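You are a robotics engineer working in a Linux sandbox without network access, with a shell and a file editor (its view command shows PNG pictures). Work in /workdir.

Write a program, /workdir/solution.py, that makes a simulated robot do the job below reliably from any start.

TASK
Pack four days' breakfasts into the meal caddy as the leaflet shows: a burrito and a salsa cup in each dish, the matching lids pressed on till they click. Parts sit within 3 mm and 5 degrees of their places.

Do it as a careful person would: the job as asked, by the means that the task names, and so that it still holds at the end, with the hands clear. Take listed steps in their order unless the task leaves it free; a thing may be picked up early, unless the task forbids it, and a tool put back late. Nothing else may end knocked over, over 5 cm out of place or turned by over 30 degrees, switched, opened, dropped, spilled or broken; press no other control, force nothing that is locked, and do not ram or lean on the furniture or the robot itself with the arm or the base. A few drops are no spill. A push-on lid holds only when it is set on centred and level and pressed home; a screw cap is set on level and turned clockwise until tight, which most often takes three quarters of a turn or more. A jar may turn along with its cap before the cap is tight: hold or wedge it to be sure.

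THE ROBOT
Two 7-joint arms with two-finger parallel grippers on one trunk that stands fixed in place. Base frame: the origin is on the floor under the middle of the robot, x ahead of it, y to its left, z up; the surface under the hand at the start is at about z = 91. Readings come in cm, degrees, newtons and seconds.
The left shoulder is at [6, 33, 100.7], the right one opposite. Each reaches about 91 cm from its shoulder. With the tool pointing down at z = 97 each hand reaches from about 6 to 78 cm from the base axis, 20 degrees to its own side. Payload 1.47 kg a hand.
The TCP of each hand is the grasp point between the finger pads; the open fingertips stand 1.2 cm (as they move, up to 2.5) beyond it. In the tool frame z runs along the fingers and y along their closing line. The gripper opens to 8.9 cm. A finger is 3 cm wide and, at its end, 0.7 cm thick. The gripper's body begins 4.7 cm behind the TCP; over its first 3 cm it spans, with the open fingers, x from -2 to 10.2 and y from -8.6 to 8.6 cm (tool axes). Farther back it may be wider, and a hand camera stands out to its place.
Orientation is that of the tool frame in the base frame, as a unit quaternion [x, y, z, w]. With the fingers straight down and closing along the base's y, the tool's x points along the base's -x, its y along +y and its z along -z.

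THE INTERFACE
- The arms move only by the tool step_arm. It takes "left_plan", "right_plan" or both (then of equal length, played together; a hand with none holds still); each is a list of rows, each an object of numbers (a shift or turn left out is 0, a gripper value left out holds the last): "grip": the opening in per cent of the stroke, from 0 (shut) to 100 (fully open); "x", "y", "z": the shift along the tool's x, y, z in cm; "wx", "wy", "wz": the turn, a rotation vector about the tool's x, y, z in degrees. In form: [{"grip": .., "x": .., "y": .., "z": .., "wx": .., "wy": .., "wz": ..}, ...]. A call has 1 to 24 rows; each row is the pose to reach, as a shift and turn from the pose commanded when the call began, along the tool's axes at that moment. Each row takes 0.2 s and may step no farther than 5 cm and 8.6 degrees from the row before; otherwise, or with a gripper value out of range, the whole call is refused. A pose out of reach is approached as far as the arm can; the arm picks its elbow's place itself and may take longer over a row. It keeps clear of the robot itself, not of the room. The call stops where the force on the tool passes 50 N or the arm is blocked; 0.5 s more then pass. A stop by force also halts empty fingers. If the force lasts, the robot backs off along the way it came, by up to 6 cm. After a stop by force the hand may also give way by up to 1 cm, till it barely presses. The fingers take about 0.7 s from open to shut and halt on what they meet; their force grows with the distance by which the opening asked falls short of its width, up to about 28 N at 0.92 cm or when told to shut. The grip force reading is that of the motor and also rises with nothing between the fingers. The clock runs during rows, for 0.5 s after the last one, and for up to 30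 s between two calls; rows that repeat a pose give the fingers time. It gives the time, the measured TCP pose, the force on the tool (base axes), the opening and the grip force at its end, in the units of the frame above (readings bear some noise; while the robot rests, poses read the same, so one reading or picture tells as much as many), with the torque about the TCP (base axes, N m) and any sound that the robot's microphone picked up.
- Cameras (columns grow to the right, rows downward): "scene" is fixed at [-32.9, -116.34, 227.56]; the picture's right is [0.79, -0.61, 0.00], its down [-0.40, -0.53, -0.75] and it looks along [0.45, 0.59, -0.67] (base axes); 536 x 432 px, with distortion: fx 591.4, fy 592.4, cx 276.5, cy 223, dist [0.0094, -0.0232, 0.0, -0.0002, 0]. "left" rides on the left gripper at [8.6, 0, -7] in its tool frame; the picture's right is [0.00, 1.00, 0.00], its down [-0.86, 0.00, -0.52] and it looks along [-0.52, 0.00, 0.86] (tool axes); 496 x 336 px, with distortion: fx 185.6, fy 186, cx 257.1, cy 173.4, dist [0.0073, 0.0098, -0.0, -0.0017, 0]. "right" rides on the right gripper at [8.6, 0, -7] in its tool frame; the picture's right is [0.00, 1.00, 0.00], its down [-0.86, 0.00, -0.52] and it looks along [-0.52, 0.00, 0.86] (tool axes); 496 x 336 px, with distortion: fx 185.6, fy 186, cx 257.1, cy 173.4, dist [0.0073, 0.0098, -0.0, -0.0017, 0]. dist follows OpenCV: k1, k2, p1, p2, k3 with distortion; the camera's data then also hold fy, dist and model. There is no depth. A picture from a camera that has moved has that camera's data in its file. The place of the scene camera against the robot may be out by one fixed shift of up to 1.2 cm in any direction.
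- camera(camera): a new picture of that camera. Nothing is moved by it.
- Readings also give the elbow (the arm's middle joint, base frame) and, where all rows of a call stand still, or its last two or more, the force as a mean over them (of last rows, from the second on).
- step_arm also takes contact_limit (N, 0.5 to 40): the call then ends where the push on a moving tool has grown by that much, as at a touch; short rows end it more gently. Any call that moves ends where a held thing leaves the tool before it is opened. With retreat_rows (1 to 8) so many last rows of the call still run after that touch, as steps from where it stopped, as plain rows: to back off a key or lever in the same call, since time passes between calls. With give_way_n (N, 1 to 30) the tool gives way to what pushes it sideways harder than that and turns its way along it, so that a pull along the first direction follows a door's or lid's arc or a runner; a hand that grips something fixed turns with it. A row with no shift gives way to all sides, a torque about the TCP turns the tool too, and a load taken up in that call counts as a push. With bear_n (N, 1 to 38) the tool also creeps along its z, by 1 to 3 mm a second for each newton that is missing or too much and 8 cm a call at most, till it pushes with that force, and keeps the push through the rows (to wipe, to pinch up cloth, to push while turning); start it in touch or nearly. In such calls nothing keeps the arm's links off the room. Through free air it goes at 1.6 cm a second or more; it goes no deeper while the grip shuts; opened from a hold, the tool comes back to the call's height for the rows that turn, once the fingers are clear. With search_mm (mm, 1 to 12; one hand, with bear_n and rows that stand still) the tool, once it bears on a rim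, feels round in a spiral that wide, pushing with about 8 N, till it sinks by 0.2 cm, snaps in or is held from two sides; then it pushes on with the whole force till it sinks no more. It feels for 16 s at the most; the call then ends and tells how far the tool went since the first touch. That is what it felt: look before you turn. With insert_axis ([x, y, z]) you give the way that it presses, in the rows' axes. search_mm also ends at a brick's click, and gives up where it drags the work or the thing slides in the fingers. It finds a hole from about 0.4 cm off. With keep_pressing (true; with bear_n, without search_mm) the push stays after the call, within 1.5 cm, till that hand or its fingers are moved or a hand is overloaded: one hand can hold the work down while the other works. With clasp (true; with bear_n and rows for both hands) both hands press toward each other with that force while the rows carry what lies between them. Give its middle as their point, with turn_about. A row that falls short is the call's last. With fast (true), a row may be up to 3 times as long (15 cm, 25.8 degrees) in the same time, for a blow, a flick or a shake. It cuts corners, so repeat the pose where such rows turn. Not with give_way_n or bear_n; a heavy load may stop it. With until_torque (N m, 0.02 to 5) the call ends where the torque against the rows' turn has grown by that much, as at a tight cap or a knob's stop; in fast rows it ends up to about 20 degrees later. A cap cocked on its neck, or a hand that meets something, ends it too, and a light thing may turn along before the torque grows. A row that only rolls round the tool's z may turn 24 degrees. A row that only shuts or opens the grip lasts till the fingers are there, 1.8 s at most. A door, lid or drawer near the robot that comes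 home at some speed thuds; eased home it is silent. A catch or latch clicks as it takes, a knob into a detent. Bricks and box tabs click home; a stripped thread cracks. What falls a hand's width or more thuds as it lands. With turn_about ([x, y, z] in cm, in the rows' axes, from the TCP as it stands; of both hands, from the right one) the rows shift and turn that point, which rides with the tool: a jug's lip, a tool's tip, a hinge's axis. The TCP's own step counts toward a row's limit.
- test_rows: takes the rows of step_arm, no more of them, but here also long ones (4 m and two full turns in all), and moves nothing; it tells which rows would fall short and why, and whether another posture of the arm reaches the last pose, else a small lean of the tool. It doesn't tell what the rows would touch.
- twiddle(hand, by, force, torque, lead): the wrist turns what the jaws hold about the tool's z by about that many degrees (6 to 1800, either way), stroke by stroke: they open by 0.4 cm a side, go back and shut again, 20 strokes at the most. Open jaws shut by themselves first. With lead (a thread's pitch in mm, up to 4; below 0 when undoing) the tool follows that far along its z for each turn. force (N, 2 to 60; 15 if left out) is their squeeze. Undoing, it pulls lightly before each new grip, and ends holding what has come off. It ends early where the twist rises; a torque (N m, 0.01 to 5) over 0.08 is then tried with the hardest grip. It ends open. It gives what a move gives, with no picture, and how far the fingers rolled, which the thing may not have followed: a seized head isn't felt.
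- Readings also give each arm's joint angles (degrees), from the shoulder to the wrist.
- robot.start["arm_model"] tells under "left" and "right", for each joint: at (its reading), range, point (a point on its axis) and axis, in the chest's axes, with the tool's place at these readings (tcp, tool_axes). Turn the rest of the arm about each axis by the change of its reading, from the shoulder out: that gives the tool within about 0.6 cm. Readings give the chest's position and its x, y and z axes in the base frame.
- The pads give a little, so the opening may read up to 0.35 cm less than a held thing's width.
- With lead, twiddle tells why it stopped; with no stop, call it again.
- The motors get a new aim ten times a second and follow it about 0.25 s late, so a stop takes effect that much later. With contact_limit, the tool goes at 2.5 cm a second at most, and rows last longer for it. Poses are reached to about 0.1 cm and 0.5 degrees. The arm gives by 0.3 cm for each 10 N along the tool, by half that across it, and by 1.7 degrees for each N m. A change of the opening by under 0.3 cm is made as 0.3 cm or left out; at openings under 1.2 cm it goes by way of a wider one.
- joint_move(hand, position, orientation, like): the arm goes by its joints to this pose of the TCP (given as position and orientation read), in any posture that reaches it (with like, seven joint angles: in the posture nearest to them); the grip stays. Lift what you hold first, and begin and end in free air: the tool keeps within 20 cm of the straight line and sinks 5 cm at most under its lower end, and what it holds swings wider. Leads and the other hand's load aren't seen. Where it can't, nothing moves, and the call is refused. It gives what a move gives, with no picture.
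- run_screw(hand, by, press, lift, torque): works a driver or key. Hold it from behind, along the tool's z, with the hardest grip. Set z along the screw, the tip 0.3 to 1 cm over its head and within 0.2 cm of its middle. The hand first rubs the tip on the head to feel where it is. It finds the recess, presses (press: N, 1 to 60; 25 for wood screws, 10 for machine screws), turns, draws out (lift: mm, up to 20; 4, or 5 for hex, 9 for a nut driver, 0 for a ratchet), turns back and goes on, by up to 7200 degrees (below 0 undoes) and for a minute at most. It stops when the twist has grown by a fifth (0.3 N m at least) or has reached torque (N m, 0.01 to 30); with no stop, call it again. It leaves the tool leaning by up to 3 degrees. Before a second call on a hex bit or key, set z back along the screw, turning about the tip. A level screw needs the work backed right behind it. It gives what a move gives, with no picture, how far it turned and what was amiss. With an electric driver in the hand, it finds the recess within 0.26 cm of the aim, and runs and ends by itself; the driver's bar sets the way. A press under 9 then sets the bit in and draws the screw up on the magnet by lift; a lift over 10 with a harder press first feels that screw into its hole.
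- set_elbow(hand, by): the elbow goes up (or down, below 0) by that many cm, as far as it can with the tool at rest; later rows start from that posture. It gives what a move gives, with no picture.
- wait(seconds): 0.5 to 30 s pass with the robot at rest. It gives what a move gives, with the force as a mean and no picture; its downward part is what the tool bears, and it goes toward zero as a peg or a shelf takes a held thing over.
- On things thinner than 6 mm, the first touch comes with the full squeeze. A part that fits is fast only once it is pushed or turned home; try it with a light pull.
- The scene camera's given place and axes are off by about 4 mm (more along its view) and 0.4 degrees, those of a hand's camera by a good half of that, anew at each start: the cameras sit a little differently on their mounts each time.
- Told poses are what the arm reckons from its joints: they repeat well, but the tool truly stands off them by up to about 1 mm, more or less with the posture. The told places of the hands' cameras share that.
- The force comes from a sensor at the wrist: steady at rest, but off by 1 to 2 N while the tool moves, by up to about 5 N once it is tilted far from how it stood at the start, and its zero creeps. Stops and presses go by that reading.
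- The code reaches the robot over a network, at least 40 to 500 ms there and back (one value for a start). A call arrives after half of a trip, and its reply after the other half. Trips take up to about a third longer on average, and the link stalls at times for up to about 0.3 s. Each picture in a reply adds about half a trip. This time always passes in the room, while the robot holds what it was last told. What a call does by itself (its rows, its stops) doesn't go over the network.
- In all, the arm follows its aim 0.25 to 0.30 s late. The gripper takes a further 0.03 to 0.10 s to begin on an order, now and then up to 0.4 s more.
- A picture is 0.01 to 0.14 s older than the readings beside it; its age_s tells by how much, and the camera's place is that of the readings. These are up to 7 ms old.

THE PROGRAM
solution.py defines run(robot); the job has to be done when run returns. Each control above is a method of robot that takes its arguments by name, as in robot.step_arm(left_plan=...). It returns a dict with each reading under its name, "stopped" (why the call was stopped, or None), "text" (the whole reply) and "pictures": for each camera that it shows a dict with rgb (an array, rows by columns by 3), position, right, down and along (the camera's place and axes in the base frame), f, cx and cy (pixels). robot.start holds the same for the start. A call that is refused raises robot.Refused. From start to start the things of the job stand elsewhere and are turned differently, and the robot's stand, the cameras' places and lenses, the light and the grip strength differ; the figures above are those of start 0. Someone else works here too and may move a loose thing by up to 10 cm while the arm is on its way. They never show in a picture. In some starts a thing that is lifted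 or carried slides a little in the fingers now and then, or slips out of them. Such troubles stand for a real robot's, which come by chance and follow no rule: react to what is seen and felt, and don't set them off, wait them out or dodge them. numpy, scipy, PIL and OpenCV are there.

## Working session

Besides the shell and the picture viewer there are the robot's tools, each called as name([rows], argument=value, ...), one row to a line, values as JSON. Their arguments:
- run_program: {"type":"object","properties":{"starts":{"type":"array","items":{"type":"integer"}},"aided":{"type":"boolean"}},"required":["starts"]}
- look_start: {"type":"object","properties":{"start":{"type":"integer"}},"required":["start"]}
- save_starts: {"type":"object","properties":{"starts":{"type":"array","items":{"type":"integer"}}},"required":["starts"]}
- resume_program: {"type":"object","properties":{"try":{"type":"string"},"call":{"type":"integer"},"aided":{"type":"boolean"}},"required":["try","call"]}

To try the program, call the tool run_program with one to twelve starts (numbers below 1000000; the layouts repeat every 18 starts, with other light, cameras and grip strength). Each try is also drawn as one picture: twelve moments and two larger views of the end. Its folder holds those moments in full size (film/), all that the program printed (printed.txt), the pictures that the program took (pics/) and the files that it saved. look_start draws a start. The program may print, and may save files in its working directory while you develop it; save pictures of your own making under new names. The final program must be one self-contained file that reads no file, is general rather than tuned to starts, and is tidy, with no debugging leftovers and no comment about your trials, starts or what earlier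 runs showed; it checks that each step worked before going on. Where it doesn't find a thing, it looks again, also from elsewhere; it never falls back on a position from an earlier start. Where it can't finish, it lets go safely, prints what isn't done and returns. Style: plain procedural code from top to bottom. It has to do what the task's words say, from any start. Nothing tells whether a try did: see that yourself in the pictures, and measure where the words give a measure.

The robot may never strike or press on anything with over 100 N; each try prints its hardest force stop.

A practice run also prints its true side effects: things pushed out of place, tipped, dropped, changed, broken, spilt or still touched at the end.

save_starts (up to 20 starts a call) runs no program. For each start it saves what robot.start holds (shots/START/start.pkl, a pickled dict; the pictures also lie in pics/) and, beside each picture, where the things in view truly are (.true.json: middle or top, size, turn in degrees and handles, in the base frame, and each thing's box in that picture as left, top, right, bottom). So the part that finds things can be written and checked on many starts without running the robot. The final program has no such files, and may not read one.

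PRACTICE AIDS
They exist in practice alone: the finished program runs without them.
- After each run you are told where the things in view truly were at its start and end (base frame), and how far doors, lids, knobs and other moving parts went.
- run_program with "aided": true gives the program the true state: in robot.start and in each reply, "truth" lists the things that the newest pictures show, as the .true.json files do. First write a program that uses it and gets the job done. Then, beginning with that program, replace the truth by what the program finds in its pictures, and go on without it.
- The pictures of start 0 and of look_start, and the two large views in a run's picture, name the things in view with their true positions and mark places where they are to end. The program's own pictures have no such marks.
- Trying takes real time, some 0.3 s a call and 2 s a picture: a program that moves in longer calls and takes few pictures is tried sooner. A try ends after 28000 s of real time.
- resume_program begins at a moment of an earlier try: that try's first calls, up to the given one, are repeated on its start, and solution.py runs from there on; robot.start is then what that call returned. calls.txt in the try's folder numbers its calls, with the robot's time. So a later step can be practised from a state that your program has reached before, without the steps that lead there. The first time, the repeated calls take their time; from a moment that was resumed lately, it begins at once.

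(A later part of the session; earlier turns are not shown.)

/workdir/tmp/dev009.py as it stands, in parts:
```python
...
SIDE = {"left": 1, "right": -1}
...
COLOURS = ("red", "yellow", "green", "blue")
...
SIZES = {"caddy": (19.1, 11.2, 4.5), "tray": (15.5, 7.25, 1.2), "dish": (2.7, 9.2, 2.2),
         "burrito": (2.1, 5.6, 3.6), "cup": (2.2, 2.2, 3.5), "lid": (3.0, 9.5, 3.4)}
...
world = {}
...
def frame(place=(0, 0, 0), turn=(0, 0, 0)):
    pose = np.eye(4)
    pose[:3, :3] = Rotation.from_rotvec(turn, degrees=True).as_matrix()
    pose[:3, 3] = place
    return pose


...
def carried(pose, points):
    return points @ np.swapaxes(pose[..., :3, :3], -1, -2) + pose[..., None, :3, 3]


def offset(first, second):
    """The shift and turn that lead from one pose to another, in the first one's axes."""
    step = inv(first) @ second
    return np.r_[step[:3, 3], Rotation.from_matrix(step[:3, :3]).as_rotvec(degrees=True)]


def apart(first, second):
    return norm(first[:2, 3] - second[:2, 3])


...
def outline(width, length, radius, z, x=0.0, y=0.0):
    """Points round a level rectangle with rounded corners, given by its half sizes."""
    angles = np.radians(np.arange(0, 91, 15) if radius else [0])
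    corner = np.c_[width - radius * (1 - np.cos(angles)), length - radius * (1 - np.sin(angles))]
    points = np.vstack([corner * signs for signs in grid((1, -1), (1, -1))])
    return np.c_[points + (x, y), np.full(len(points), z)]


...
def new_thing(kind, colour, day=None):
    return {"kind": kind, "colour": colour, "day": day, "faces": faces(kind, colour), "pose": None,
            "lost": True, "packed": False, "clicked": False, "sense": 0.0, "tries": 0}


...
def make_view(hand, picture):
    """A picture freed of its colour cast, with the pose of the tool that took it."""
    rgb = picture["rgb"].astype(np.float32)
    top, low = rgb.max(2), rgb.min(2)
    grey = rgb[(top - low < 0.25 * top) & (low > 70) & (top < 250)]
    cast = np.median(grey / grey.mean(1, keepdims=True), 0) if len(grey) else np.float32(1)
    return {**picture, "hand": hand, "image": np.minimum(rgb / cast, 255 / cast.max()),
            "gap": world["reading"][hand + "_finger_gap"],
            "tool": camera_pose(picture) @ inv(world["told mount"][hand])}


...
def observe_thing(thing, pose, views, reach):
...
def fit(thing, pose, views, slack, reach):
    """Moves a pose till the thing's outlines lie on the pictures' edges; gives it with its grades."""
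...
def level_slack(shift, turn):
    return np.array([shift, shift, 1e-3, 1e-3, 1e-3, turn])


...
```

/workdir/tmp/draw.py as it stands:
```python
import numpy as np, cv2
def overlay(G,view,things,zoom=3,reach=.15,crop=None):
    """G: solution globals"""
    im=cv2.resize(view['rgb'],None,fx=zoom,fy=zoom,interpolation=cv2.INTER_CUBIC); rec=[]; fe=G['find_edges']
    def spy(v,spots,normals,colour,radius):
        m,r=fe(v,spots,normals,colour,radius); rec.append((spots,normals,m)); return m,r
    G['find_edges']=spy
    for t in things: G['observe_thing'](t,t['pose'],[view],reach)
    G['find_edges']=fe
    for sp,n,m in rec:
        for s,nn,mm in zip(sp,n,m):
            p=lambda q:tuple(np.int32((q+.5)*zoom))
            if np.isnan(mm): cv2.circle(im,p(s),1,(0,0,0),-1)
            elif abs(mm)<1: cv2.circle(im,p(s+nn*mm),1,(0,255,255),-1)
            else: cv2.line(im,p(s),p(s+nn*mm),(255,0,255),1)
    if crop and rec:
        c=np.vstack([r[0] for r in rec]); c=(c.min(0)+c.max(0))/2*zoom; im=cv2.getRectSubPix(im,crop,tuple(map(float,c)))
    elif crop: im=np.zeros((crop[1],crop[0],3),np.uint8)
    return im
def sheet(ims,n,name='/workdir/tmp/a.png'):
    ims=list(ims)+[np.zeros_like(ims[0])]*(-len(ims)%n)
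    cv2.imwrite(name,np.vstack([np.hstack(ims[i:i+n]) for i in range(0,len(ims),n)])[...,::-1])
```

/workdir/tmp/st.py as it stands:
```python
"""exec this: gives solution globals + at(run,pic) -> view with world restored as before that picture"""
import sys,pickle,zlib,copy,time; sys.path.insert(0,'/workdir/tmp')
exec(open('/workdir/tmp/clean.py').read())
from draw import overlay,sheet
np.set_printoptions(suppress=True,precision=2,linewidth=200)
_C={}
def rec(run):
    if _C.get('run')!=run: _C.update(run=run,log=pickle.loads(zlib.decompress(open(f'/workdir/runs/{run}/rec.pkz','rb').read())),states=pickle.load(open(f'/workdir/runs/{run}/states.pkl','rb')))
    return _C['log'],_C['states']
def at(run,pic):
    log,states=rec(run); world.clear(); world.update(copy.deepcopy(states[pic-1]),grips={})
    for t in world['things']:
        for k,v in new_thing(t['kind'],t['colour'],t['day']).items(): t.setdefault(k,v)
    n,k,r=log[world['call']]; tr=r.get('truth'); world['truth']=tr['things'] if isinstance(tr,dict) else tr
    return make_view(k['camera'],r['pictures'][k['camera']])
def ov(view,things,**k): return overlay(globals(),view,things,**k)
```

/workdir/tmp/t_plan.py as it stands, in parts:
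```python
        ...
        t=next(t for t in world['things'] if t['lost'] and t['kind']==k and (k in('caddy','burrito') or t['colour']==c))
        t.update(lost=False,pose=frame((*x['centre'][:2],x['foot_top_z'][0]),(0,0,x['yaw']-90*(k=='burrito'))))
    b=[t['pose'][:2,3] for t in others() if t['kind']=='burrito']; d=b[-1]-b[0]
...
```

```bash
cd /workdir && cat > tmp/bench.py <<'E'
"""exec after st.py. cases(run) yields (pic, view) with world set from truth"""
import os
def load(run):
    if _C.get('run')!=run or 'cams' not in _C:
        _C.clear(); log=pickle.loads(zlib.decompress(open(f'/workdir/runs/{run}/rec.pkz','rb').read())); st=pickle.load(open(f'/workdir/runs/{run}/states.pkl','rb'))
        cams=[]; reading=log[0]
        for n,k,r in log[1:]:
            if isinstance(r,str): continue
            if n=='camera': cams.append((k['camera'],r,reading))
            elif 'left_position' in r: reading=r
        _C.update(run=run,log=log,states=st,cams=cams)
    return _C['cams']
def true_things(tr):
    out=[]
    for x in tr:
        kind=x['name'].split()[-1]
        if kind not in SIZES: continue
        col={'caddy':'white','burrito':'cream','tray':'red'}.get(kind,x['name'].split()[0])
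        if kind=='cup' and col=='green': col='lime'
        t=new_thing(kind,col,COLOURS.index(col) if kind in('dish','lid') else None)
        t.update(pose=frame((*x['centre'][:2],x['foot_top_z'][0]),(0,0,x['yaw']-90*(kind=='burrito'))),lost=False,tilt=x['tilt'])
        out.append(t)
    return out
def truth_at(run,pic):
    hand,r,reading=load(run)[pic-1]; st=_C['states'][min(7,len(_C['states'])-1)]
    world.clear(); world.update({'reading':reading,'mount':st['mount'],'told mount':st['told mount'],'held':None,'fresh':None,'grips':{},'leaflet':st['leaflet'],'things':true_things(r['truth'])})
    return make_view(hand,r['pictures'][hand])
E
cat > tmp/t_bench.py <<'E'
import sys
exec(open('/workdir/tmp/st.py').read()); exec(open('/workdir/tmp/bench.py').read())
res=[]
for run in sys.argv[1:]:
    n=len(load(run)); pics=[p for p in range(7,n+1) if p<50 or p%6==0][:62]
    for pic in pics:
        v=truth_at(run,pic)
        for t in world['things']:
            d=apart(t['pose'],v['tool'])
            if t['tilt']>0 or d>max(SIZES[t['kind']])+14 or t['pose'][2,3]>95: continue
            if t['kind']!='lid' and any(o['kind']=='lid' and apart(o['pose'],t['pose'])<7 and o['pose'][2,3]>92 for o in world['things']) and t['kind']!='caddy': continue
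            pose,sure,pl=fit(t,t['pose'],[v],level_slack(0.2,1.5),0.4)
            res.append((run,pic,t['kind'],t['colour'],d,sure,pl,offset(t['pose'],pose),world['things'].index(t) if 0 else [i for i,o in enumerate(world['things']) if o is t][0]))
pickle.dump(res,open('/workdir/tmp/bench_%s.pkl'%sys.argv[1],'wb'))
E
time (python3 tmp/t_bench.py 009_start0 009_start10 & python3 tmp/t_bench.py 009_start2 009_start8; wait)
cat > tmp/t_sum.py <<'E'
import pickle,glob,numpy as np
np.set_printoptions(suppress=True,precision=2,linewidth=200)
res=sum((pickle.load(open(f,'rb')) for f in glob.glob('/workdir/tmp/bench_*.pkl')),[])
for key in sorted({r[2:4] for r in res}):
    R=[r for r in res if r[2:4]==key]; N=[r for r in R if r[4]<(5 if key[0]!='caddy' else 16)]; pl=np.array([r[6] for r in R])
    print(key,len(R),'plaus pct',np.percentile(pl,[0,2,10,50]),'near',len(N),np.percentile([r[5] for r in N] or [0],[0,10,50]),'err',np.mean([r[7][[0,1,5]] for r in N] or [0],0),np.std([r[7][[0,1,5]] for r in N] or [0],0))
E
python3 tmp/t_sum.py
```

```text
('burrito', 'cream') 284 plaus pct [0.26 0.53 0.66 0.93] near 47 [0.44 0.61 0.87] err [ 0.05 -0.03  0.16] [0.08 0.07 0.47]
('caddy', 'white') 188 plaus pct [0.34 0.55 0.64 0.78] near 174 [0.31 0.61 0.76] err [0.01 0.19 0.07] [0.09 0.07 0.19]
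('cup', 'lime') 83 plaus pct [0.11 0.4  0.65 1.  ] near 9 [0.91 0.91 0.95] err [0.01 0.01 0.03] [0.08 0.06 0.02]
('cup', 'red') 36 plaus pct [0.68 0.7  0.97 1.  ] near 10 [0.64 0.92 0.95] err [-0.02  0.05  0.02] [0.05 0.07 0.04]
('dish', 'blue') 98 plaus pct [0.4  0.51 0.65 0.97] near 35 [0.   0.22 0.92] err [-0.06  0.05 -0.14] [0.1  0.09 0.33]
('dish', 'green') 146 plaus pct [0.42 0.47 0.59 0.82] near 19 [0.   0.23 0.91] err [-0.02 -0.03  0.03] [0.06 0.07 0.24]
('dish', 'red') 114 plaus pct [0.46 0.59 0.77 0.95] near 21 [0.   0.01 0.59] err [-0.04 -0.07  0.03] [0.07 0.09 0.28]
('dish', 'yellow') 164 plaus pct [0.12 0.32 0.67 0.93] near 21 [0.   0.09 0.84] err [-0.02 -0.01 -0.06] [0.05 0.08 0.25]
('lid', 'green') 39 plaus pct [0.54 0.55 0.63 0.81] near 4 [0.52 0.53 0.54] err [-0.03 -0.07 -0.07] [0.04 0.01 0.19]
('lid', 'red') 32 plaus pct [0.58 0.59 0.67 0.8 ] near 1 [0.66 0.66 0.66] err [-0.01 -0.01  0.13] [0. 0. 0.]
('lid', 'yellow') 8 plaus pct [0.64 0.66 0.73 0.87] near 1 [0.75 0.75 0.75] err [-0.   -0.14  0.45] [0. 0. 0.]
real	0m14.865s
user	0m26.960s
sys	0m0.801s
```

```bash
cd /workdir && cat > tmp/t_worst.py <<'E'
"""t_worst.py kind field(5 sure near,6 plausible) n skip zoom"""
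import sys,glob
exec(open('/workdir/tmp/st.py').read()); exec(open('/workdir/tmp/bench.py').read())
res=sum((pickle.load(open(f,'rb')) for f in glob.glob('/workdir/tmp/bench_*.pkl')),[])
kinds,f,n,skip,zoom=sys.argv[1].split(','),int(sys.argv[2]),int(sys.argv[3]),int(sys.argv[4]),float(sys.argv[5])
R=sorted([r for r in res if r[2] in kinds and (f==6 or r[4]<5 or r[2]=='caddy')],key=lambda r:r[f])[:n*skip:skip]
ims=[]
for r in sorted(R,key=lambda r:r[0]):
    v=truth_at(r[0],r[1]); t=world['things'][r[8]]; t['pose'],s,p=fit(t,t['pose'],[v],level_slack(0.2,1.5),0.4)
    im=ov(v,[t],zoom=zoom,crop=(500,440)).copy(); cv2.putText(im,'%s %d %s %s %.2f/%.2f'%(r[0][4:],r[1],r[3],r[2],s,p),(4,14),0,.5,(255,0,0),1); ims.append(im)
sheet(ims,3)
E
python3 tmp/t_worst.py dish 6 9 2 3
```

```text
(no output)
```

View /workdir/tmp/a.png

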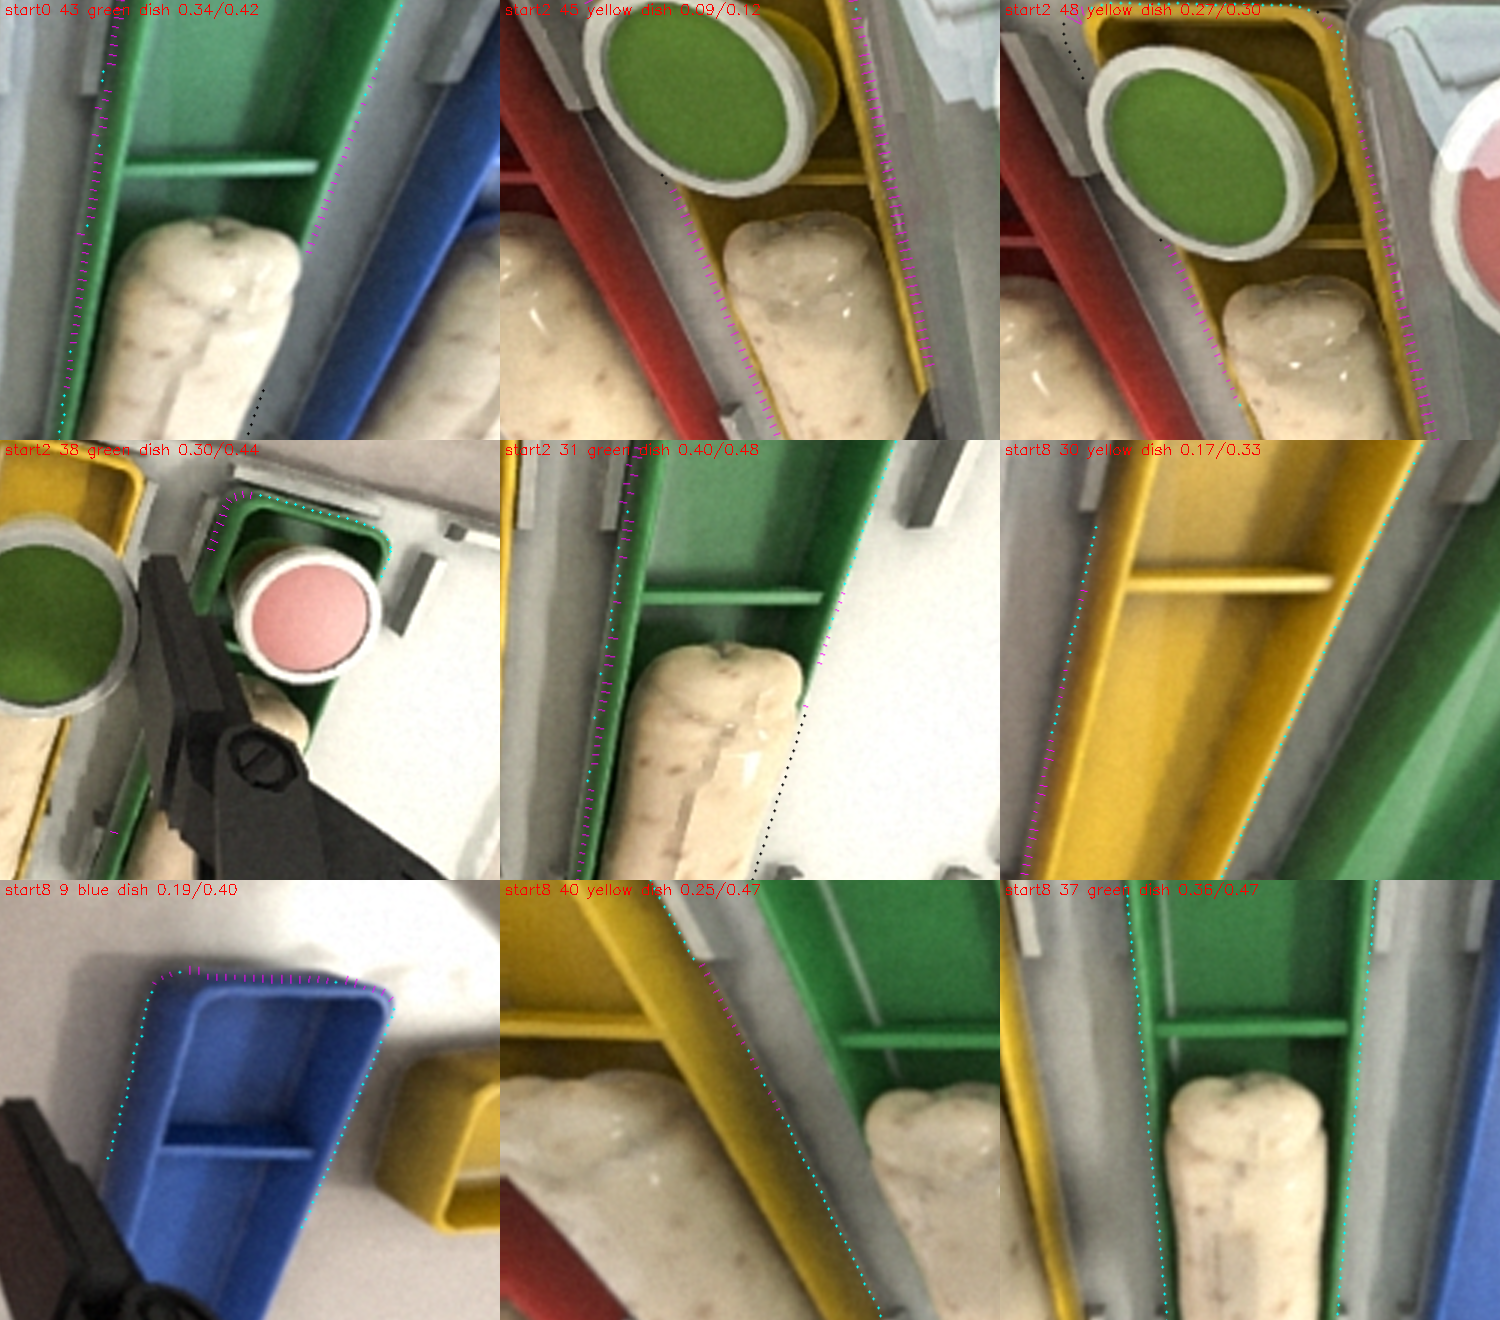

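```bash
cd /workdir && python3 tmp/t_worst.py lid 5 6 1 2 && cp tmp/a.png tmp/b.png && python3 tmp/t_worst.py burrito 5 9 2 2.5
```

```text
(no output)
```

View /workdir/tmp/b.png

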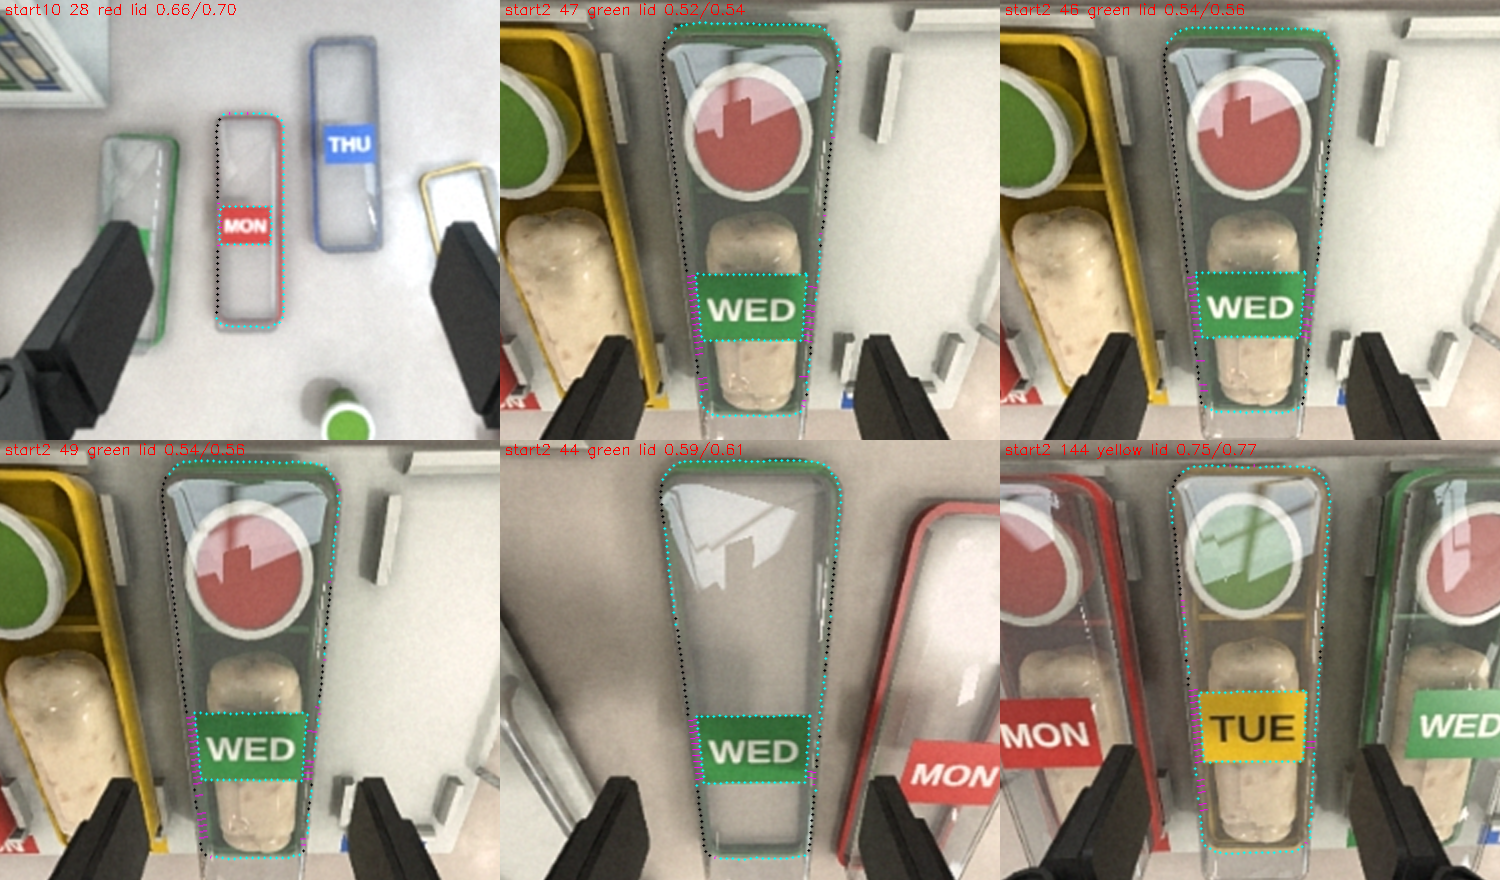

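View /workdir/tmp/a.png

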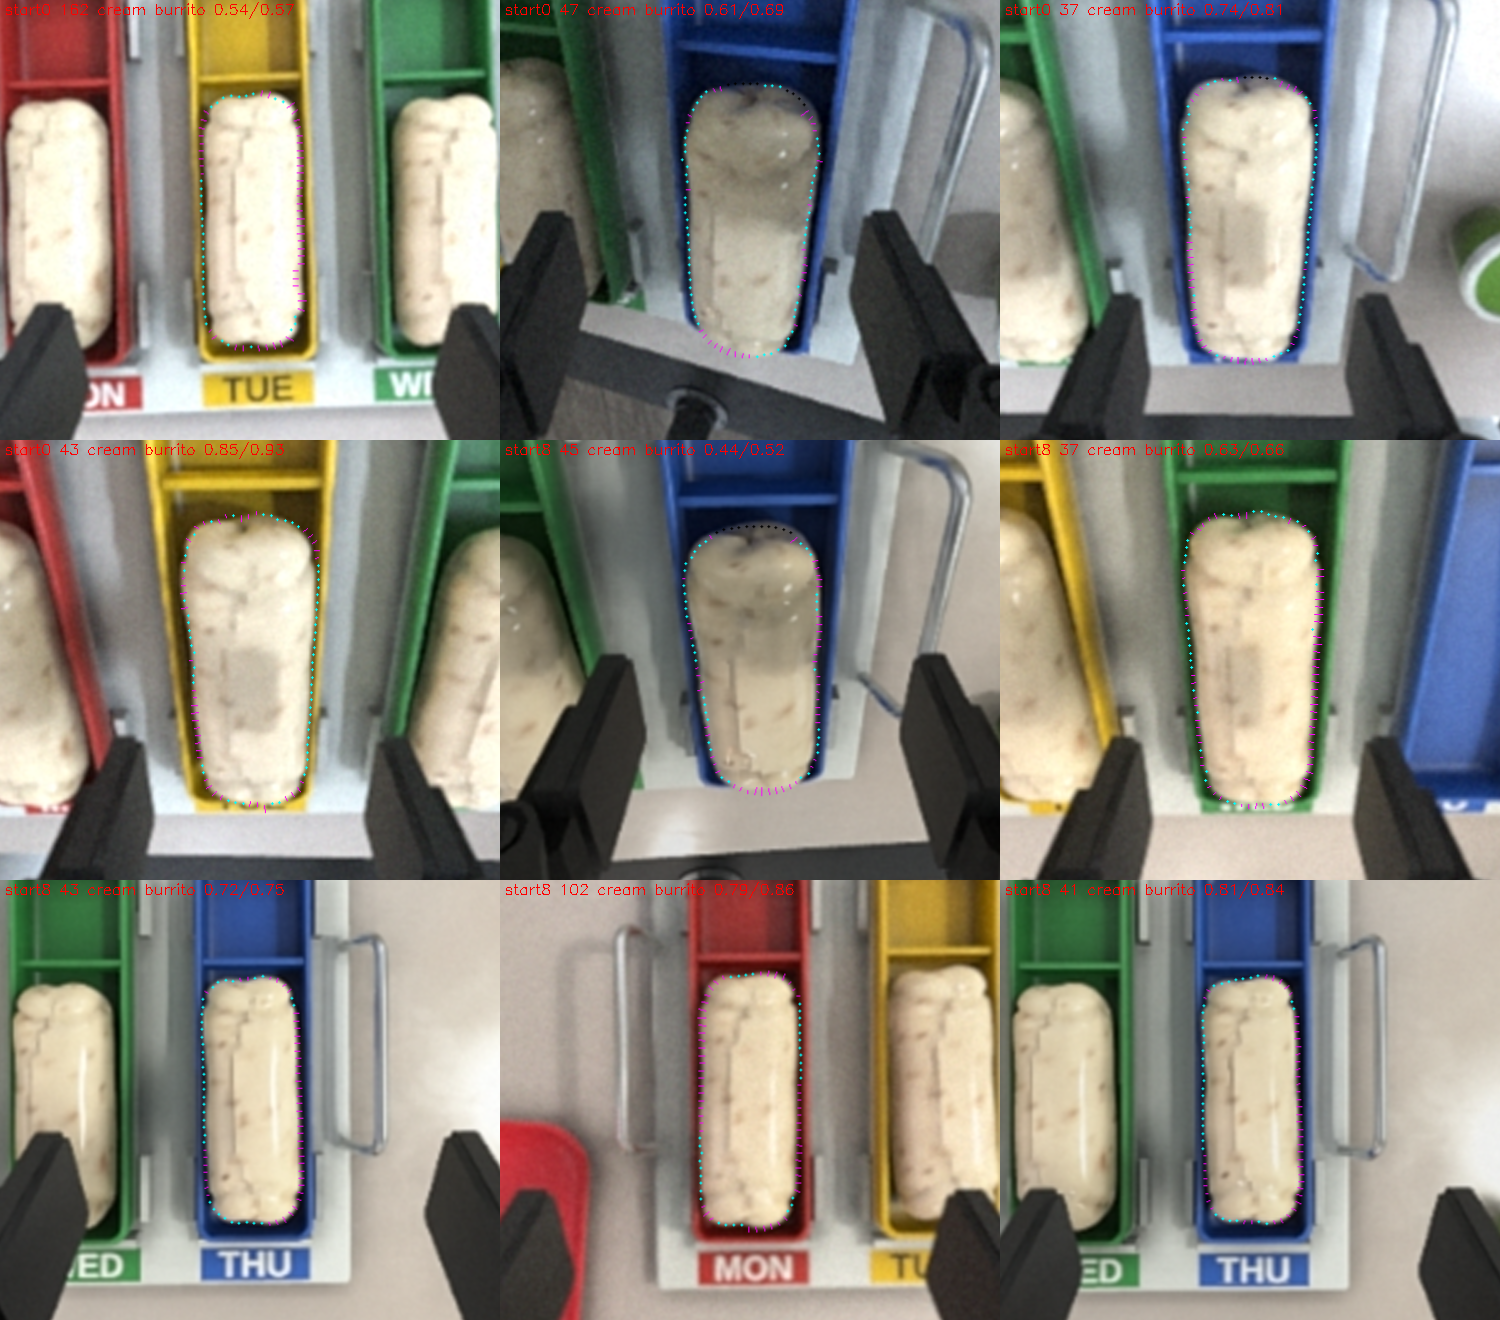

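```bash
cd /workdir && cat > tmp/geo2.py <<'E'
"""joint fit of geometry + mounts + poses on recorded aided pictures: geo2.py run maxpic"""
import sys
exec(open('/workdir/tmp/st.py').read()); exec(open('/workdir/tmp/bench.py').read())
import scipy.sparse as sp
P=dict(dish=dict(w=2.68,l=9.17,r=.75,h=2.2,dm=0.03,zm=.5,df=.28,dml=0.03),
 caddy=dict(ly=-10.0,lz=1.22,lw=2.8,ll=.87,pitch=8.6,gx=3.17,gy=7,ge=9.67,gc=.8,gz=2.1,gw=.22,gl=1.6,gel=2.75),
 burrito=dict(w=2.0,h=1.8,z=1.8,l=3.93,e=1.54,k=.45),cup=dict(r=1.83,z=3.47),
 lid=dict(w=2.98,l=9.48,r=1.05,h=.96,lw=2.12,ll=1.62,lz=3.41))
def pf(kind,colour,p):
    if kind=='caddy':
        S=np.array([-1.5,-.5,.5,1.5])*p['pitch']
        g=[(x+a*p['gx'],p['gc']+b*p['gy'],p['gw'],p['gl']) for x in S for a in(-1,1) for b in(-1,1)]+[(x,p['gc']+b*p['ge'],p['gel'],p['gw']) for x in S for b in(-1,1)]
        return [(outline(p['lw'],p['ll'],0,p['lz'],x,p['ly']),c,1) for x,c in zip(S,COLOURS)]+[(outline(w,l,0,p['gz'],x,y),'white',.5) for x,y,w,l in g]
    if kind=='dish':
        return [(np.vstack([outline(p['w'],p['l'],p['r'],p['h']),outline(p['w']-p['dm'],p['l']-p['dml'],p['r'],p['zm']),outline(p['w']-p['df'],p['l']-p['df'],.5,0)]),colour,1)]
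    if kind=='lid':
        return [(np.r_[outline(p['w'],p['l'],p['r'],p['h']),outline(p['w'],p['l'],p['r'],0)],colour,.5),(outline(p['lw'],p['ll'],0,p['lz']),colour,1.5)]
    if kind=='cup': return [(outline(p['r'],p['r'],p['r'],p['z']),colour,2)]
    rings=[]
    for a in np.radians((0,30,60,90)):
        ring=outline(1,1,1,0)[:,[0,2,1]]*(p['w'],0,p['h'])*(p['k']+(1-p['k'])*np.cos(a))
        rings+=[ring+(0,e*(p['l']+p['e']*np.sin(a)),p['z']) for e in(1,-1)]
    return [(np.vstack(rings),colour,1)]
def dist(view,T,pts,q):
    c=carried(T,pts); f=c[:,:2]/c[:,2:]; i=cv2.convexHull(f.astype(np.float32),returnPoints=False)[:,0]; a=f[i]; d=np.roll(a,-1,0)-a; ok=norm(d,axis=1)>1e-7
    n=d[ok][:,::-1]*(1,-1); n/=norm(n,axis=1,keepdims=True)
    return (q@n.T-(a[ok]*n).sum(1)).max(1)*view['f']
run,mx=sys.argv[1],int(sys.argv[2]); obs=[]; poses={}; truthp={}
for pic in range(1,mx+1):
    v=truth_at(run,pic); fe=find_edges
    K=np.array([[v['f'],0,v['cx']],[0,v['fy'],v['cy']],[0,0,1]])
    for t in world['things']:
        if t['kind']=='tray' or t['tilt']>0 or apart(t['pose'],v['tool'])>30 or t['pose'][2,3]>93: continue
        t['faces']=F=pf(t['kind'],t['colour'],P[t['kind']]); key=(t['kind'],t['colour'],*np.round(t['pose'][:3,3],1))
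        pose,s,_=fit(t,t['pose'],[v],level_slack(.2,1.5),.4); poses.setdefault(key,t['pose']); truthp.setdefault(key,t['pose']); parts=[]
        for j,part in enumerate(F):
            got=[]
            def find_edges(view,spots,normals,colour,radius):
                m,r=fe(view,spots,normals,colour,radius); got.append((spots+normals*m[:,None])[np.isfinite(m)]); return m,r
            observe_thing({**t,'faces':[part]} if 0 else t.update(faces=[part]) or t,pose,[v],.3 if part[1]!='white' else .2)
            if got and len(got[0])>2: parts.append((j,cv2.undistortPoints(got[0][:,None],K,np.array(v['dist'],float))[:,0]))
        find_edges=fe
        if parts: obs.append(({k:v[k] for k in('tool','hand','f')},key,parts))
mount=dict(world['mount']); m0=dict(mount); keys=list(poses); G=[(k,n) for k in P for n in P[k]]; P0=copy.deepcopy(P); N=12+len(G)+3*len(keys)
def res(v,key,parts,M,pose,p):
    F=pf(key[0],key[1],p) if isinstance(p,dict) else p; T=inv(v['tool']@M)@pose
    return np.concatenate([dist(v,T,F[j][0],q) for j,q in parts])
E6=[frame(e[:3]*.01,e[3:]*.01) for e in np.eye(6)]
for it in range(4):
    A=np.zeros((N,N)); b=np.zeros(N); rs={}
    FF={}
    for v,key,parts in obs:
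        if key[:2] not in FF: FF[key[:2]]=(pf(*key[:2],P[key[0]]),[pf(*key[:2],{**P[key[0]],n:P[key[0]][n]+.01}) for n in P[key[0]]])
        F,dF=FF[key[:2]]; M=mount[v['hand']]; r=res(v,key,parts,M,poses[key],F); h=6*(v['hand']=='right'); k=12+len(G)+3*keys.index(key)
        J=[res(v,key,parts,M@e,poses[key],F) for e in E6]+[res(v,key,parts,M,poses[key]@E6[i],F) for i in(0,1,5)]+[res(v,key,parts,M,poses[key],f) for f in dF]
        J=(np.array(J)-r)/.01; idx=list(range(h,h+6))+[k,k+1,k+2]+[12+G.index((key[0],n)) for n in P[key[0]]]
        w=(.15/(1+(r/3)**2) if key[0]=='burrito' else 1/(1+r**2))*.5; A[np.ix_(idx,idx)]+=J*w@J.T; b[idx]-=J@(w*r); rs.setdefault(key[0],[]).append(r)
    st=np.r_[np.tile([1/.3**2]*3+[1/.25**2]*3,2),[1/.1**2]*len(G),np.tile([1/.1**2]*2+[1/.4**2],len(keys))]
    dr=np.r_[np.concatenate([offset(m0[h],mount[h]) for h in SIDE]),[P[k][n]-P0[k][n] for k,n in G],np.concatenate([offset(truthp[k],poses[k])[[0,1,5]] for k in keys])]
    x=np.linalg.solve(A+np.diag(st),b-st*dr)
    if it in(0,3): print('median |r|',{k:round(float(np.median(np.abs(np.concatenate(v)))),2) for k,v in rs.items()})
    for i,h in enumerate(SIDE): mount[h]=mount[h]@frame(x[6*i:6*i+3],x[6*i+3:6*i+6])
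    for i,(k,n) in enumerate(G): P[k][n]+=x[12+i]
    for i,k in enumerate(keys): s=x[12+len(G)+3*i:][:3]; poses[k]=poses[k]@frame((s[0],s[1],0),(0,0,s[2]))
print(run,[(h,offset(m0[h],mount[h])) for h in SIDE])
for k in P: print(' ',k,{n:round(float(x),2) for n,x in P[k].items()},'mean pose err (base)',np.mean([(poses[q]-truthp[q])[:2,3] for q in keys if q[0]==k] or [0],0))
E
time ( (python3 tmp/geo2.py 009_start0 38; python3 tmp/geo2.py 009_start10 24) > tmp/o1 2>&1 & (python3 tmp/geo2.py 009_start2 44;  python3 tmp/geo2.py 009_start8 41) > tmp/o2 2>&1; wait); cat tmp/o1 tmp/o2
```

```text
median |r| {'dish': 0.5, 'burrito': 1.19, 'cup': 0.65, 'lid': 0.72, 'caddy': 0.69}
median |r| {'dish': 0.27, 'burrito': 0.63, 'cup': 0.22, 'lid': 0.25, 'caddy': 0.38}
009_start0 [('left', array([ 0.01, -0.04,  0.03,  0.  , -0.07, -0.09])), ('right', array([-0.06, -0.19,  0.08, -0.06, -0.17, -0.  ]))]
  dish {'w': 2.7, 'l': 9.19, 'r': 0.85, 'h': 2.12, 'dm': 0.08, 'zm': 0.5, 'df': 0.32, 'dml': 0.01} mean pose err (base) [0.02 0.05]
  caddy {'ly': -10.01, 'lz': 1.24, 'lw': 2.78, 'll': 0.85, 'pitch': 8.6, 'gx': 3.18, 'gy': 6.97, 'ge': 9.73, 'gc': 0.89, 'gz': 2.08, 'gw': 0.23, 'gl': 1.73, 'gel': 2.77} mean pose err (base) [0.07 0.03]
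  burrito {'w': 2.13, 'h': 1.74, 'z': 1.84, 'l': 3.93, 'e': 1.5, 'k': 0.46} mean pose err (base) [ 0.06 -0.05]
  cup {'r': 1.72, 'z': 3.37} mean pose err (base) [0.08 0.04]
  lid {'w': 3.0, 'l': 9.47, 'r': 1.13, 'h': 0.82, 'lw': 2.12, 'll': 1.6, 'lz': 3.35} mean pose err (base) [0.09 0.04]
median |r| {'dish': 0.51, 'burrito': 0.85, 'cup': 0.78, 'lid': 0.43, 'caddy': 0.79}
median |r| {'dish': 0.21, 'burrito': 0.42, 'cup': 0.16, 'lid': 0.2, 'caddy': 0.39}
009_start10 [('left', array([-0.  , -0.05,  0.01, -0.04, -0.01,  0.05])), ('right', array([ 0.23, -0.  ,  0.03, -0.08, -0.25,  0.  ]))]
  dish {'w': 2.69, 'l': 9.18, 'r': 0.84, 'h': 2.13, 'dm': 0.08, 'zm': 0.41, 'df': 0.3, 'dml': 0.01} mean pose err (base) [-0.06 -0.01]
  caddy {'ly': -10.06, 'lz': 1.25, 'lw': 2.79, 'll': 0.85, 'pitch': 8.6, 'gx': 3.18, 'gy': 7.01, 'ge': 9.77, 'gc': 0.91, 'gz': 2.08, 'gw': 0.24, 'gl': 1.62, 'gel': 2.8} mean pose err (base) [-0.02  0.05]
  burrito {'w': 2.17, 'h': 1.78, 'z': 1.9, 'l': 3.93, 'e': 1.53, 'k': 0.44} mean pose err (base) [-0.   -0.05]
  cup {'r': 1.72, 'z': 3.47} mean pose err (base) [-0.04  0.01]
  lid {'w': 2.97, 'l': 9.56, 'r': 1.1, 'h': 0.83, 'lw': 2.13, 'll': 1.6, 'lz': 3.35} mean pose err (base) [-0.08  0.01]
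median |r| {'dish': 0.78, 'burrito': 1.55, 'cup': 0.65, 'lid': 0.7, 'caddy': 0.7}
median |r| {'dish': 0.26, 'burrito': 0.58, 'cup': 0.17, 'lid': 0.22, 'caddy': 0.22}
009_start2 [('left', array([ 0.01, -0.07,  0.01, -0.05, -0.08, -0.08])), ('right', array([ 0.1 , -0.05,  0.05,  0.02, -0.12, -0.02]))]
  dish {'w': 2.71, 'l': 9.19, 'r': 0.83, 'h': 2.06, 'dm': 0.02, 'zm': 0.86, 'df': 0.27, 'dml': 0.06} mean pose err (base) [-0.04 -0.07]
  caddy {'ly': -10.11, 'lz': 1.19, 'lw': 2.79, 'll': 0.86, 'pitch': 8.6, 'gx': 3.19, 'gy': 6.99, 'ge': 9.69, 'gc': 0.93, 'gz': 2.05, 'gw': 0.21, 'gl': 1.59, 'gel': 2.8} mean pose err (base) [ 0.02 -0.01]
  burrito {'w': 2.18, 'h': 1.71, 'z': 1.78, 'l': 3.91, 'e': 1.55, 'k': 0.49} mean pose err (base) [-0.03 -0.1 ]
  cup {'r': 1.79, 'z': 3.38} mean pose err (base) [-0.03 -0.01]
  lid {'w': 2.95, 'l': 9.49, 'r': 1.1, 'h': 0.84, 'lw': 2.11, 'll': 1.62, 'lz': 3.4} mean pose err (base) [-0.06 -0.  ]
median |r| {'dish': 0.98, 'burrito': 1.26, 'cup': 0.64, 'lid': 0.58, 'caddy': 1.94}
median |r| {'dish': 0.27, 'burrito': 0.68, 'cup': 0.25, 'lid': 0.27, 'caddy': 0.29}
009_start8 [('left', array([ 0.  , -0.09,  0.02, -0.15,  0.07,  0.03])), ('right', array([-0.17, -0.  ,  0.02,  0.2 ,  0.02, -0.19]))]
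  dish {'w': 2.7, 'l': 9.21, 'r': 0.82, 'h': 2.04, 'dm': 0.09, 'zm': 0.39, 'df': 0.3, 'dml': 0.16} mean pose err (base) [0.03 0.07]
  caddy {'ly': -10.06, 'lz': 1.17, 'lw': 2.79, 'll': 0.88, 'pitch': 8.6, 'gx': 3.19, 'gy': 7.0, 'ge': 9.72, 'gc': 0.96, 'gz': 2.02, 'gw': 0.22, 'gl': 1.61, 'gel': 2.79} mean pose err (base) [0.1  0.09]
  burrito {'w': 2.17, 'h': 1.73, 'z': 1.81, 'l': 3.89, 'e': 1.54, 'k': 0.51} mean pose err (base) [0.07 0.01]
  cup {'r': 1.73, 'z': 3.38} mean pose err (base) [0.04 0.05]
  lid {'w': 2.97, 'l': 9.5, 'r': 1.16, 'h': 0.79, 'lw': 2.12, 'll': 1.6, 'lz': 3.35} mean pose err (base) [0.04 0.1 ]
real	0m18.926s
user	0m31.384s
sys	0m0.984s
```

```bash
cd /workdir && tmp/lg 009_start2 277 450 "tray" | head -120
```

```text
 277.6 pic 33 call 156
 277.6 put MON dish [.06 -.01 0 0 0 -.22] .85/.95 e [-.12 -.05 0 ] dyaw -.0 tilt 0
 277.6 put TUE dish [.02 0 0 0 0 .1 ] .93/.96 e [-.09 .03 0 ] dyaw .3 tilt 0
 277.6 put WED dish [-.03 0 0 0 0 -.16] .93/1.00 e [-.09 .01 0 ] dyaw .0 tilt 0
 277.6 put MON burrito [.12 -.06 0 0 0 -178.95] .84/.93 e [-.01 -.15 0 ] dyaw 91.0 tilt 0
 277.6 put TUE burrito [.16 -.03 0 . 0 179.27] .76/.80 .78/.87 e [-.16 -.01 0 ] dyaw 88.5 tilt 0
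 277.6 put WED burrito [.25 -.08 0 0 0 -179.24] .83/.86 e [-.08 -.12 0 ] dyaw 89.8 tilt 0
 277.6 PLAN WED cup try 1 right cost .5 take (52.25 -34.43 4.76 y177.6 t10.0) put (68.87 -10.19 6.36 y-155.0 t10.0) 
 281.9 pic 34 call 159
 281.9 follow WED cup [. .09 .01] .95/1.00 e [-.08 .05 .05] dyaw -25.4 tilt 0
 286.6 gap 4.13 -> 4.37 5.8 N
 290.6 pic 35 call 164
 290.6 held WED cup True [.01 0 0 -.01 -.03 -.05] .96/1.00 .96/1.00 e [-.07 -.01 -.04] dyaw -26.4 tilt 0
 296.8 lower -.03 touch [.02 .01 .04 .32 .11 -.01]
 298.0 gap 5.58 -> 5.59 .0 N
 299.1 pic 36 call 169
 299.1 put WED cup [-.06 0 0 0 0 105.36] .95/1.00 e [-.1 .06 .05] dyaw -25.5 tilt 0
 299.1 PLAN TUE cup try 1 right cost 1.4 take (42.00 -36.14 4.88 y177.9 t18.0) put (67.00 -1.89 6.48 y-154.6 t18.0) 
 302.9 pic 37 call 172
 302.9 follow TUE cup [-.01 -.01 -.01] .95/1.00 e [-.08 .03 .05] dyaw 54.9 tilt 0
 307.6 gap 4.13 -> 4.32 4.3 N
 312.4 pic 38 call 177
 312.4 held TUE cup True [.04 0 -.01 0 .01 .02] .97/1.00 .91/.94 e [-.15 .01 -.02] dyaw 54.4 tilt 0
 318.9 lower -.03 touch [-.06 -.02 .01 .08 .08 -.29]
 320.1 gap 5.58 -> 5.57 .0 N
 321.3 pic 39 call 182
 321.3 put TUE cup [-.05 -.12 0 0 . 105.27] .95/1.00 e [-.09 0 .05] dyaw 54.9 tilt 0
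 321.3 PLAN MON cup try 1 right cost 1.6 take (50.93 -43.91 4.88 y162.6 t18.0) put (65.64 6.39 6.48 y-139.9 t18.0) 
 325.2 pic 40 call 185
 325.2 follow MON cup [0 .04 -.03] .95/1.00 e [-.06 .07 .05] dyaw 174.6 tilt 0
 330.0 gap 4.13 -> 4.39 4.3 N
 335.3 pic 41 call 190
 335.3 held MON cup True [.02 -.03 0 -.01 0 .01] .97/1.00 .97/1.00 e [-.13 .04 -.05] dyaw 174.1 tilt 0
 341.9 lower -.07 touch [.05 -.02 .1 -.11 .2 .16]
 343.1 gap 5.58 -> 5.63 .0 N
 344.3 pic 42 call 195
 344.3 put MON cup [-.12 .01 0 0 0 134.84] .95/1.00 e [-.05 -.01 .05] dyaw 174.1 tilt 0
 347.3 pic 43 call 197
 347.3 follow caddy [-.03 -.08 .09] .80/.81 e [.03 .05 .05] dyaw .2 tilt 0
 347.3 put MON dish [.05 .03 0 0 0 -.06] .74/.91 .82/.99 e [-.13 -.05 0 ] dyaw .1 tilt 0
 347.3 put TUE dish [.01 .01 0 0 0 .21] .87/.89 e [-.13 .02 0 ] dyaw .4 tilt 0
 347.3 put WED dish [-.04 .01 0 0 0 -.04] .87/.96 e [-.12 0 0 ] dyaw .1 tilt 0
 347.3 put MON burrito [.01 -.11 0 0 0 -177.82] .83/.94 e [-.09 -.05 0 ] dyaw 92.3 tilt 0
 347.3 put TUE burrito [.13 -.02 0 . 0 178.91] .65/.74 .74/.83 e [-.18 0 0 ] dyaw 88.3 tilt 0
 347.3 put WED burrito [.24 -.19 0 . 0 -179.07] .80/.86 e [-.22 -.15 0 ] dyaw 90.1 tilt 0
 347.3 put MON cup [-.1 -.09 0 0 0 135.19] .94/1.00 e [-.13 -.04 .05] dyaw 174.3 tilt 0
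 347.3 put TUE cup [-.06 -.19 0 0 . 105.58] .94/1.00 e [-.13 0 .05] dyaw 55.0 tilt 0
 347.3 put WED cup [-.08 -.2 0 0 0 105.33] .94/1.00 e [-.13 .07 .05] dyaw -25.5 tilt 0
 347.3 PLAN WED lid try 1 right cost .1 take (68.23 -33.27 3.49 y-179.2 t0.0) put (62.78 -11.20 6.37 y-169.9 t0.0) 
 351.1 pic 44 call 200
 351.1 follow WED lid [-.06 -.01 -.09] .59/.61 e [-.08 .09 0 ] dyaw -.3 tilt 0
 356.0 gap 4.95 -> 5.29 6.5 N
 359.8 pic 45 call 205
 359.8 held WED lid True [-.01 -.33 -.31 -.15 -.02 .01] .53/.59 .63/.65 .32/.54 .63/.66 .31/.40 .75/.77 e [-.51 0 -.29] dyaw .1 tilt 0
 359.8 follow caddy [.03 .08 -.21] .70/.72 e [.13 .04 .05] dyaw .1 tilt 0
 366.7 lower .19 touch [-.04 -.01 -.19 .22 -.01 -.32]
 367.8 gap 6.60 -> 6.65 .0 N
 369.0 pic 46 call 210
 369.0 put WED lid [.02 .07 0 . 0 .1 ] .54/.56 .55/.57 e [-.05 0 -.02] dyaw .2 tilt 0
 376.2 HEARD snap
 382.1 RECOVER RuntimeError: stopped in row 1 (right hand): the held thing left the tool; the commanded pose is now the measured one
 383.3 gap 2.35 -> 2.37 .1 N
 384.4 PLAN WED lid try 2 right cost .1 take (62.85 -11.20 6.37 y-169.8 t0.0) put (62.78 -11.20 6.37 y-169.9 t0.0) 
 386.7 pic 47 call 219
 391.5 gap 4.95 -> 5.41 10.1 N
 394.3 pic 48 call 224
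 394.3 held WED lid True [0 .02 -.02 -.06 .01 .16] .19/.40 .21/.38 .22/.51 .29/.31 .26/.49 .57/.59 e [-.13 .04 .05] dyaw .2 tilt 0
 401.5 lower -.03 touch [.07 .08 .03 .01 -.06 -.01]
 402.7 gap 6.60 -> 6.65 .0 N
 403.9 pic 49 call 229
 403.9 put WED lid [.03 .04 0 0 0 -.12] .51/.53 .53/.55 e [-.07 -.02 .08] dyaw .0 tilt 0
 416.6 press False
 416.6 PLAN WED lid try 3 right cost .1 take (62.83 -11.22 6.37 y-170.0 t0.0) put (62.78 -11.20 6.37 y-169.9 t0.0) 
 418.2 pic 50 call 236
 424.1 gap 4.95 -> 5.41 12.1 N
 427.0 pic 51 call 241
 427.0 held WED lid True [0 0 -.02 -.05 .02 .2 ] .24/.45 .24/.42 .24/.54 .27/.30 .21/.41 .60/.62 e [-.12 .06 .05] dyaw .3 tilt 0
 434.4 lower .03 touch [0 .05 -.03 .02 -.05 -.2 ]
 435.6 gap 6.60 -> 6.65 .1 N
 436.9 pic 52 call 246
 436.9 put WED lid [-.01 0 0 0 0 .03] .53/.55 .53/.56 e [-.12 .01 .08] dyaw .2 tilt 0
 449.8 RECOVER RuntimeError: stopped in row 1 (right hand): the held thing left the tool; the commanded pose is now the measured one
```

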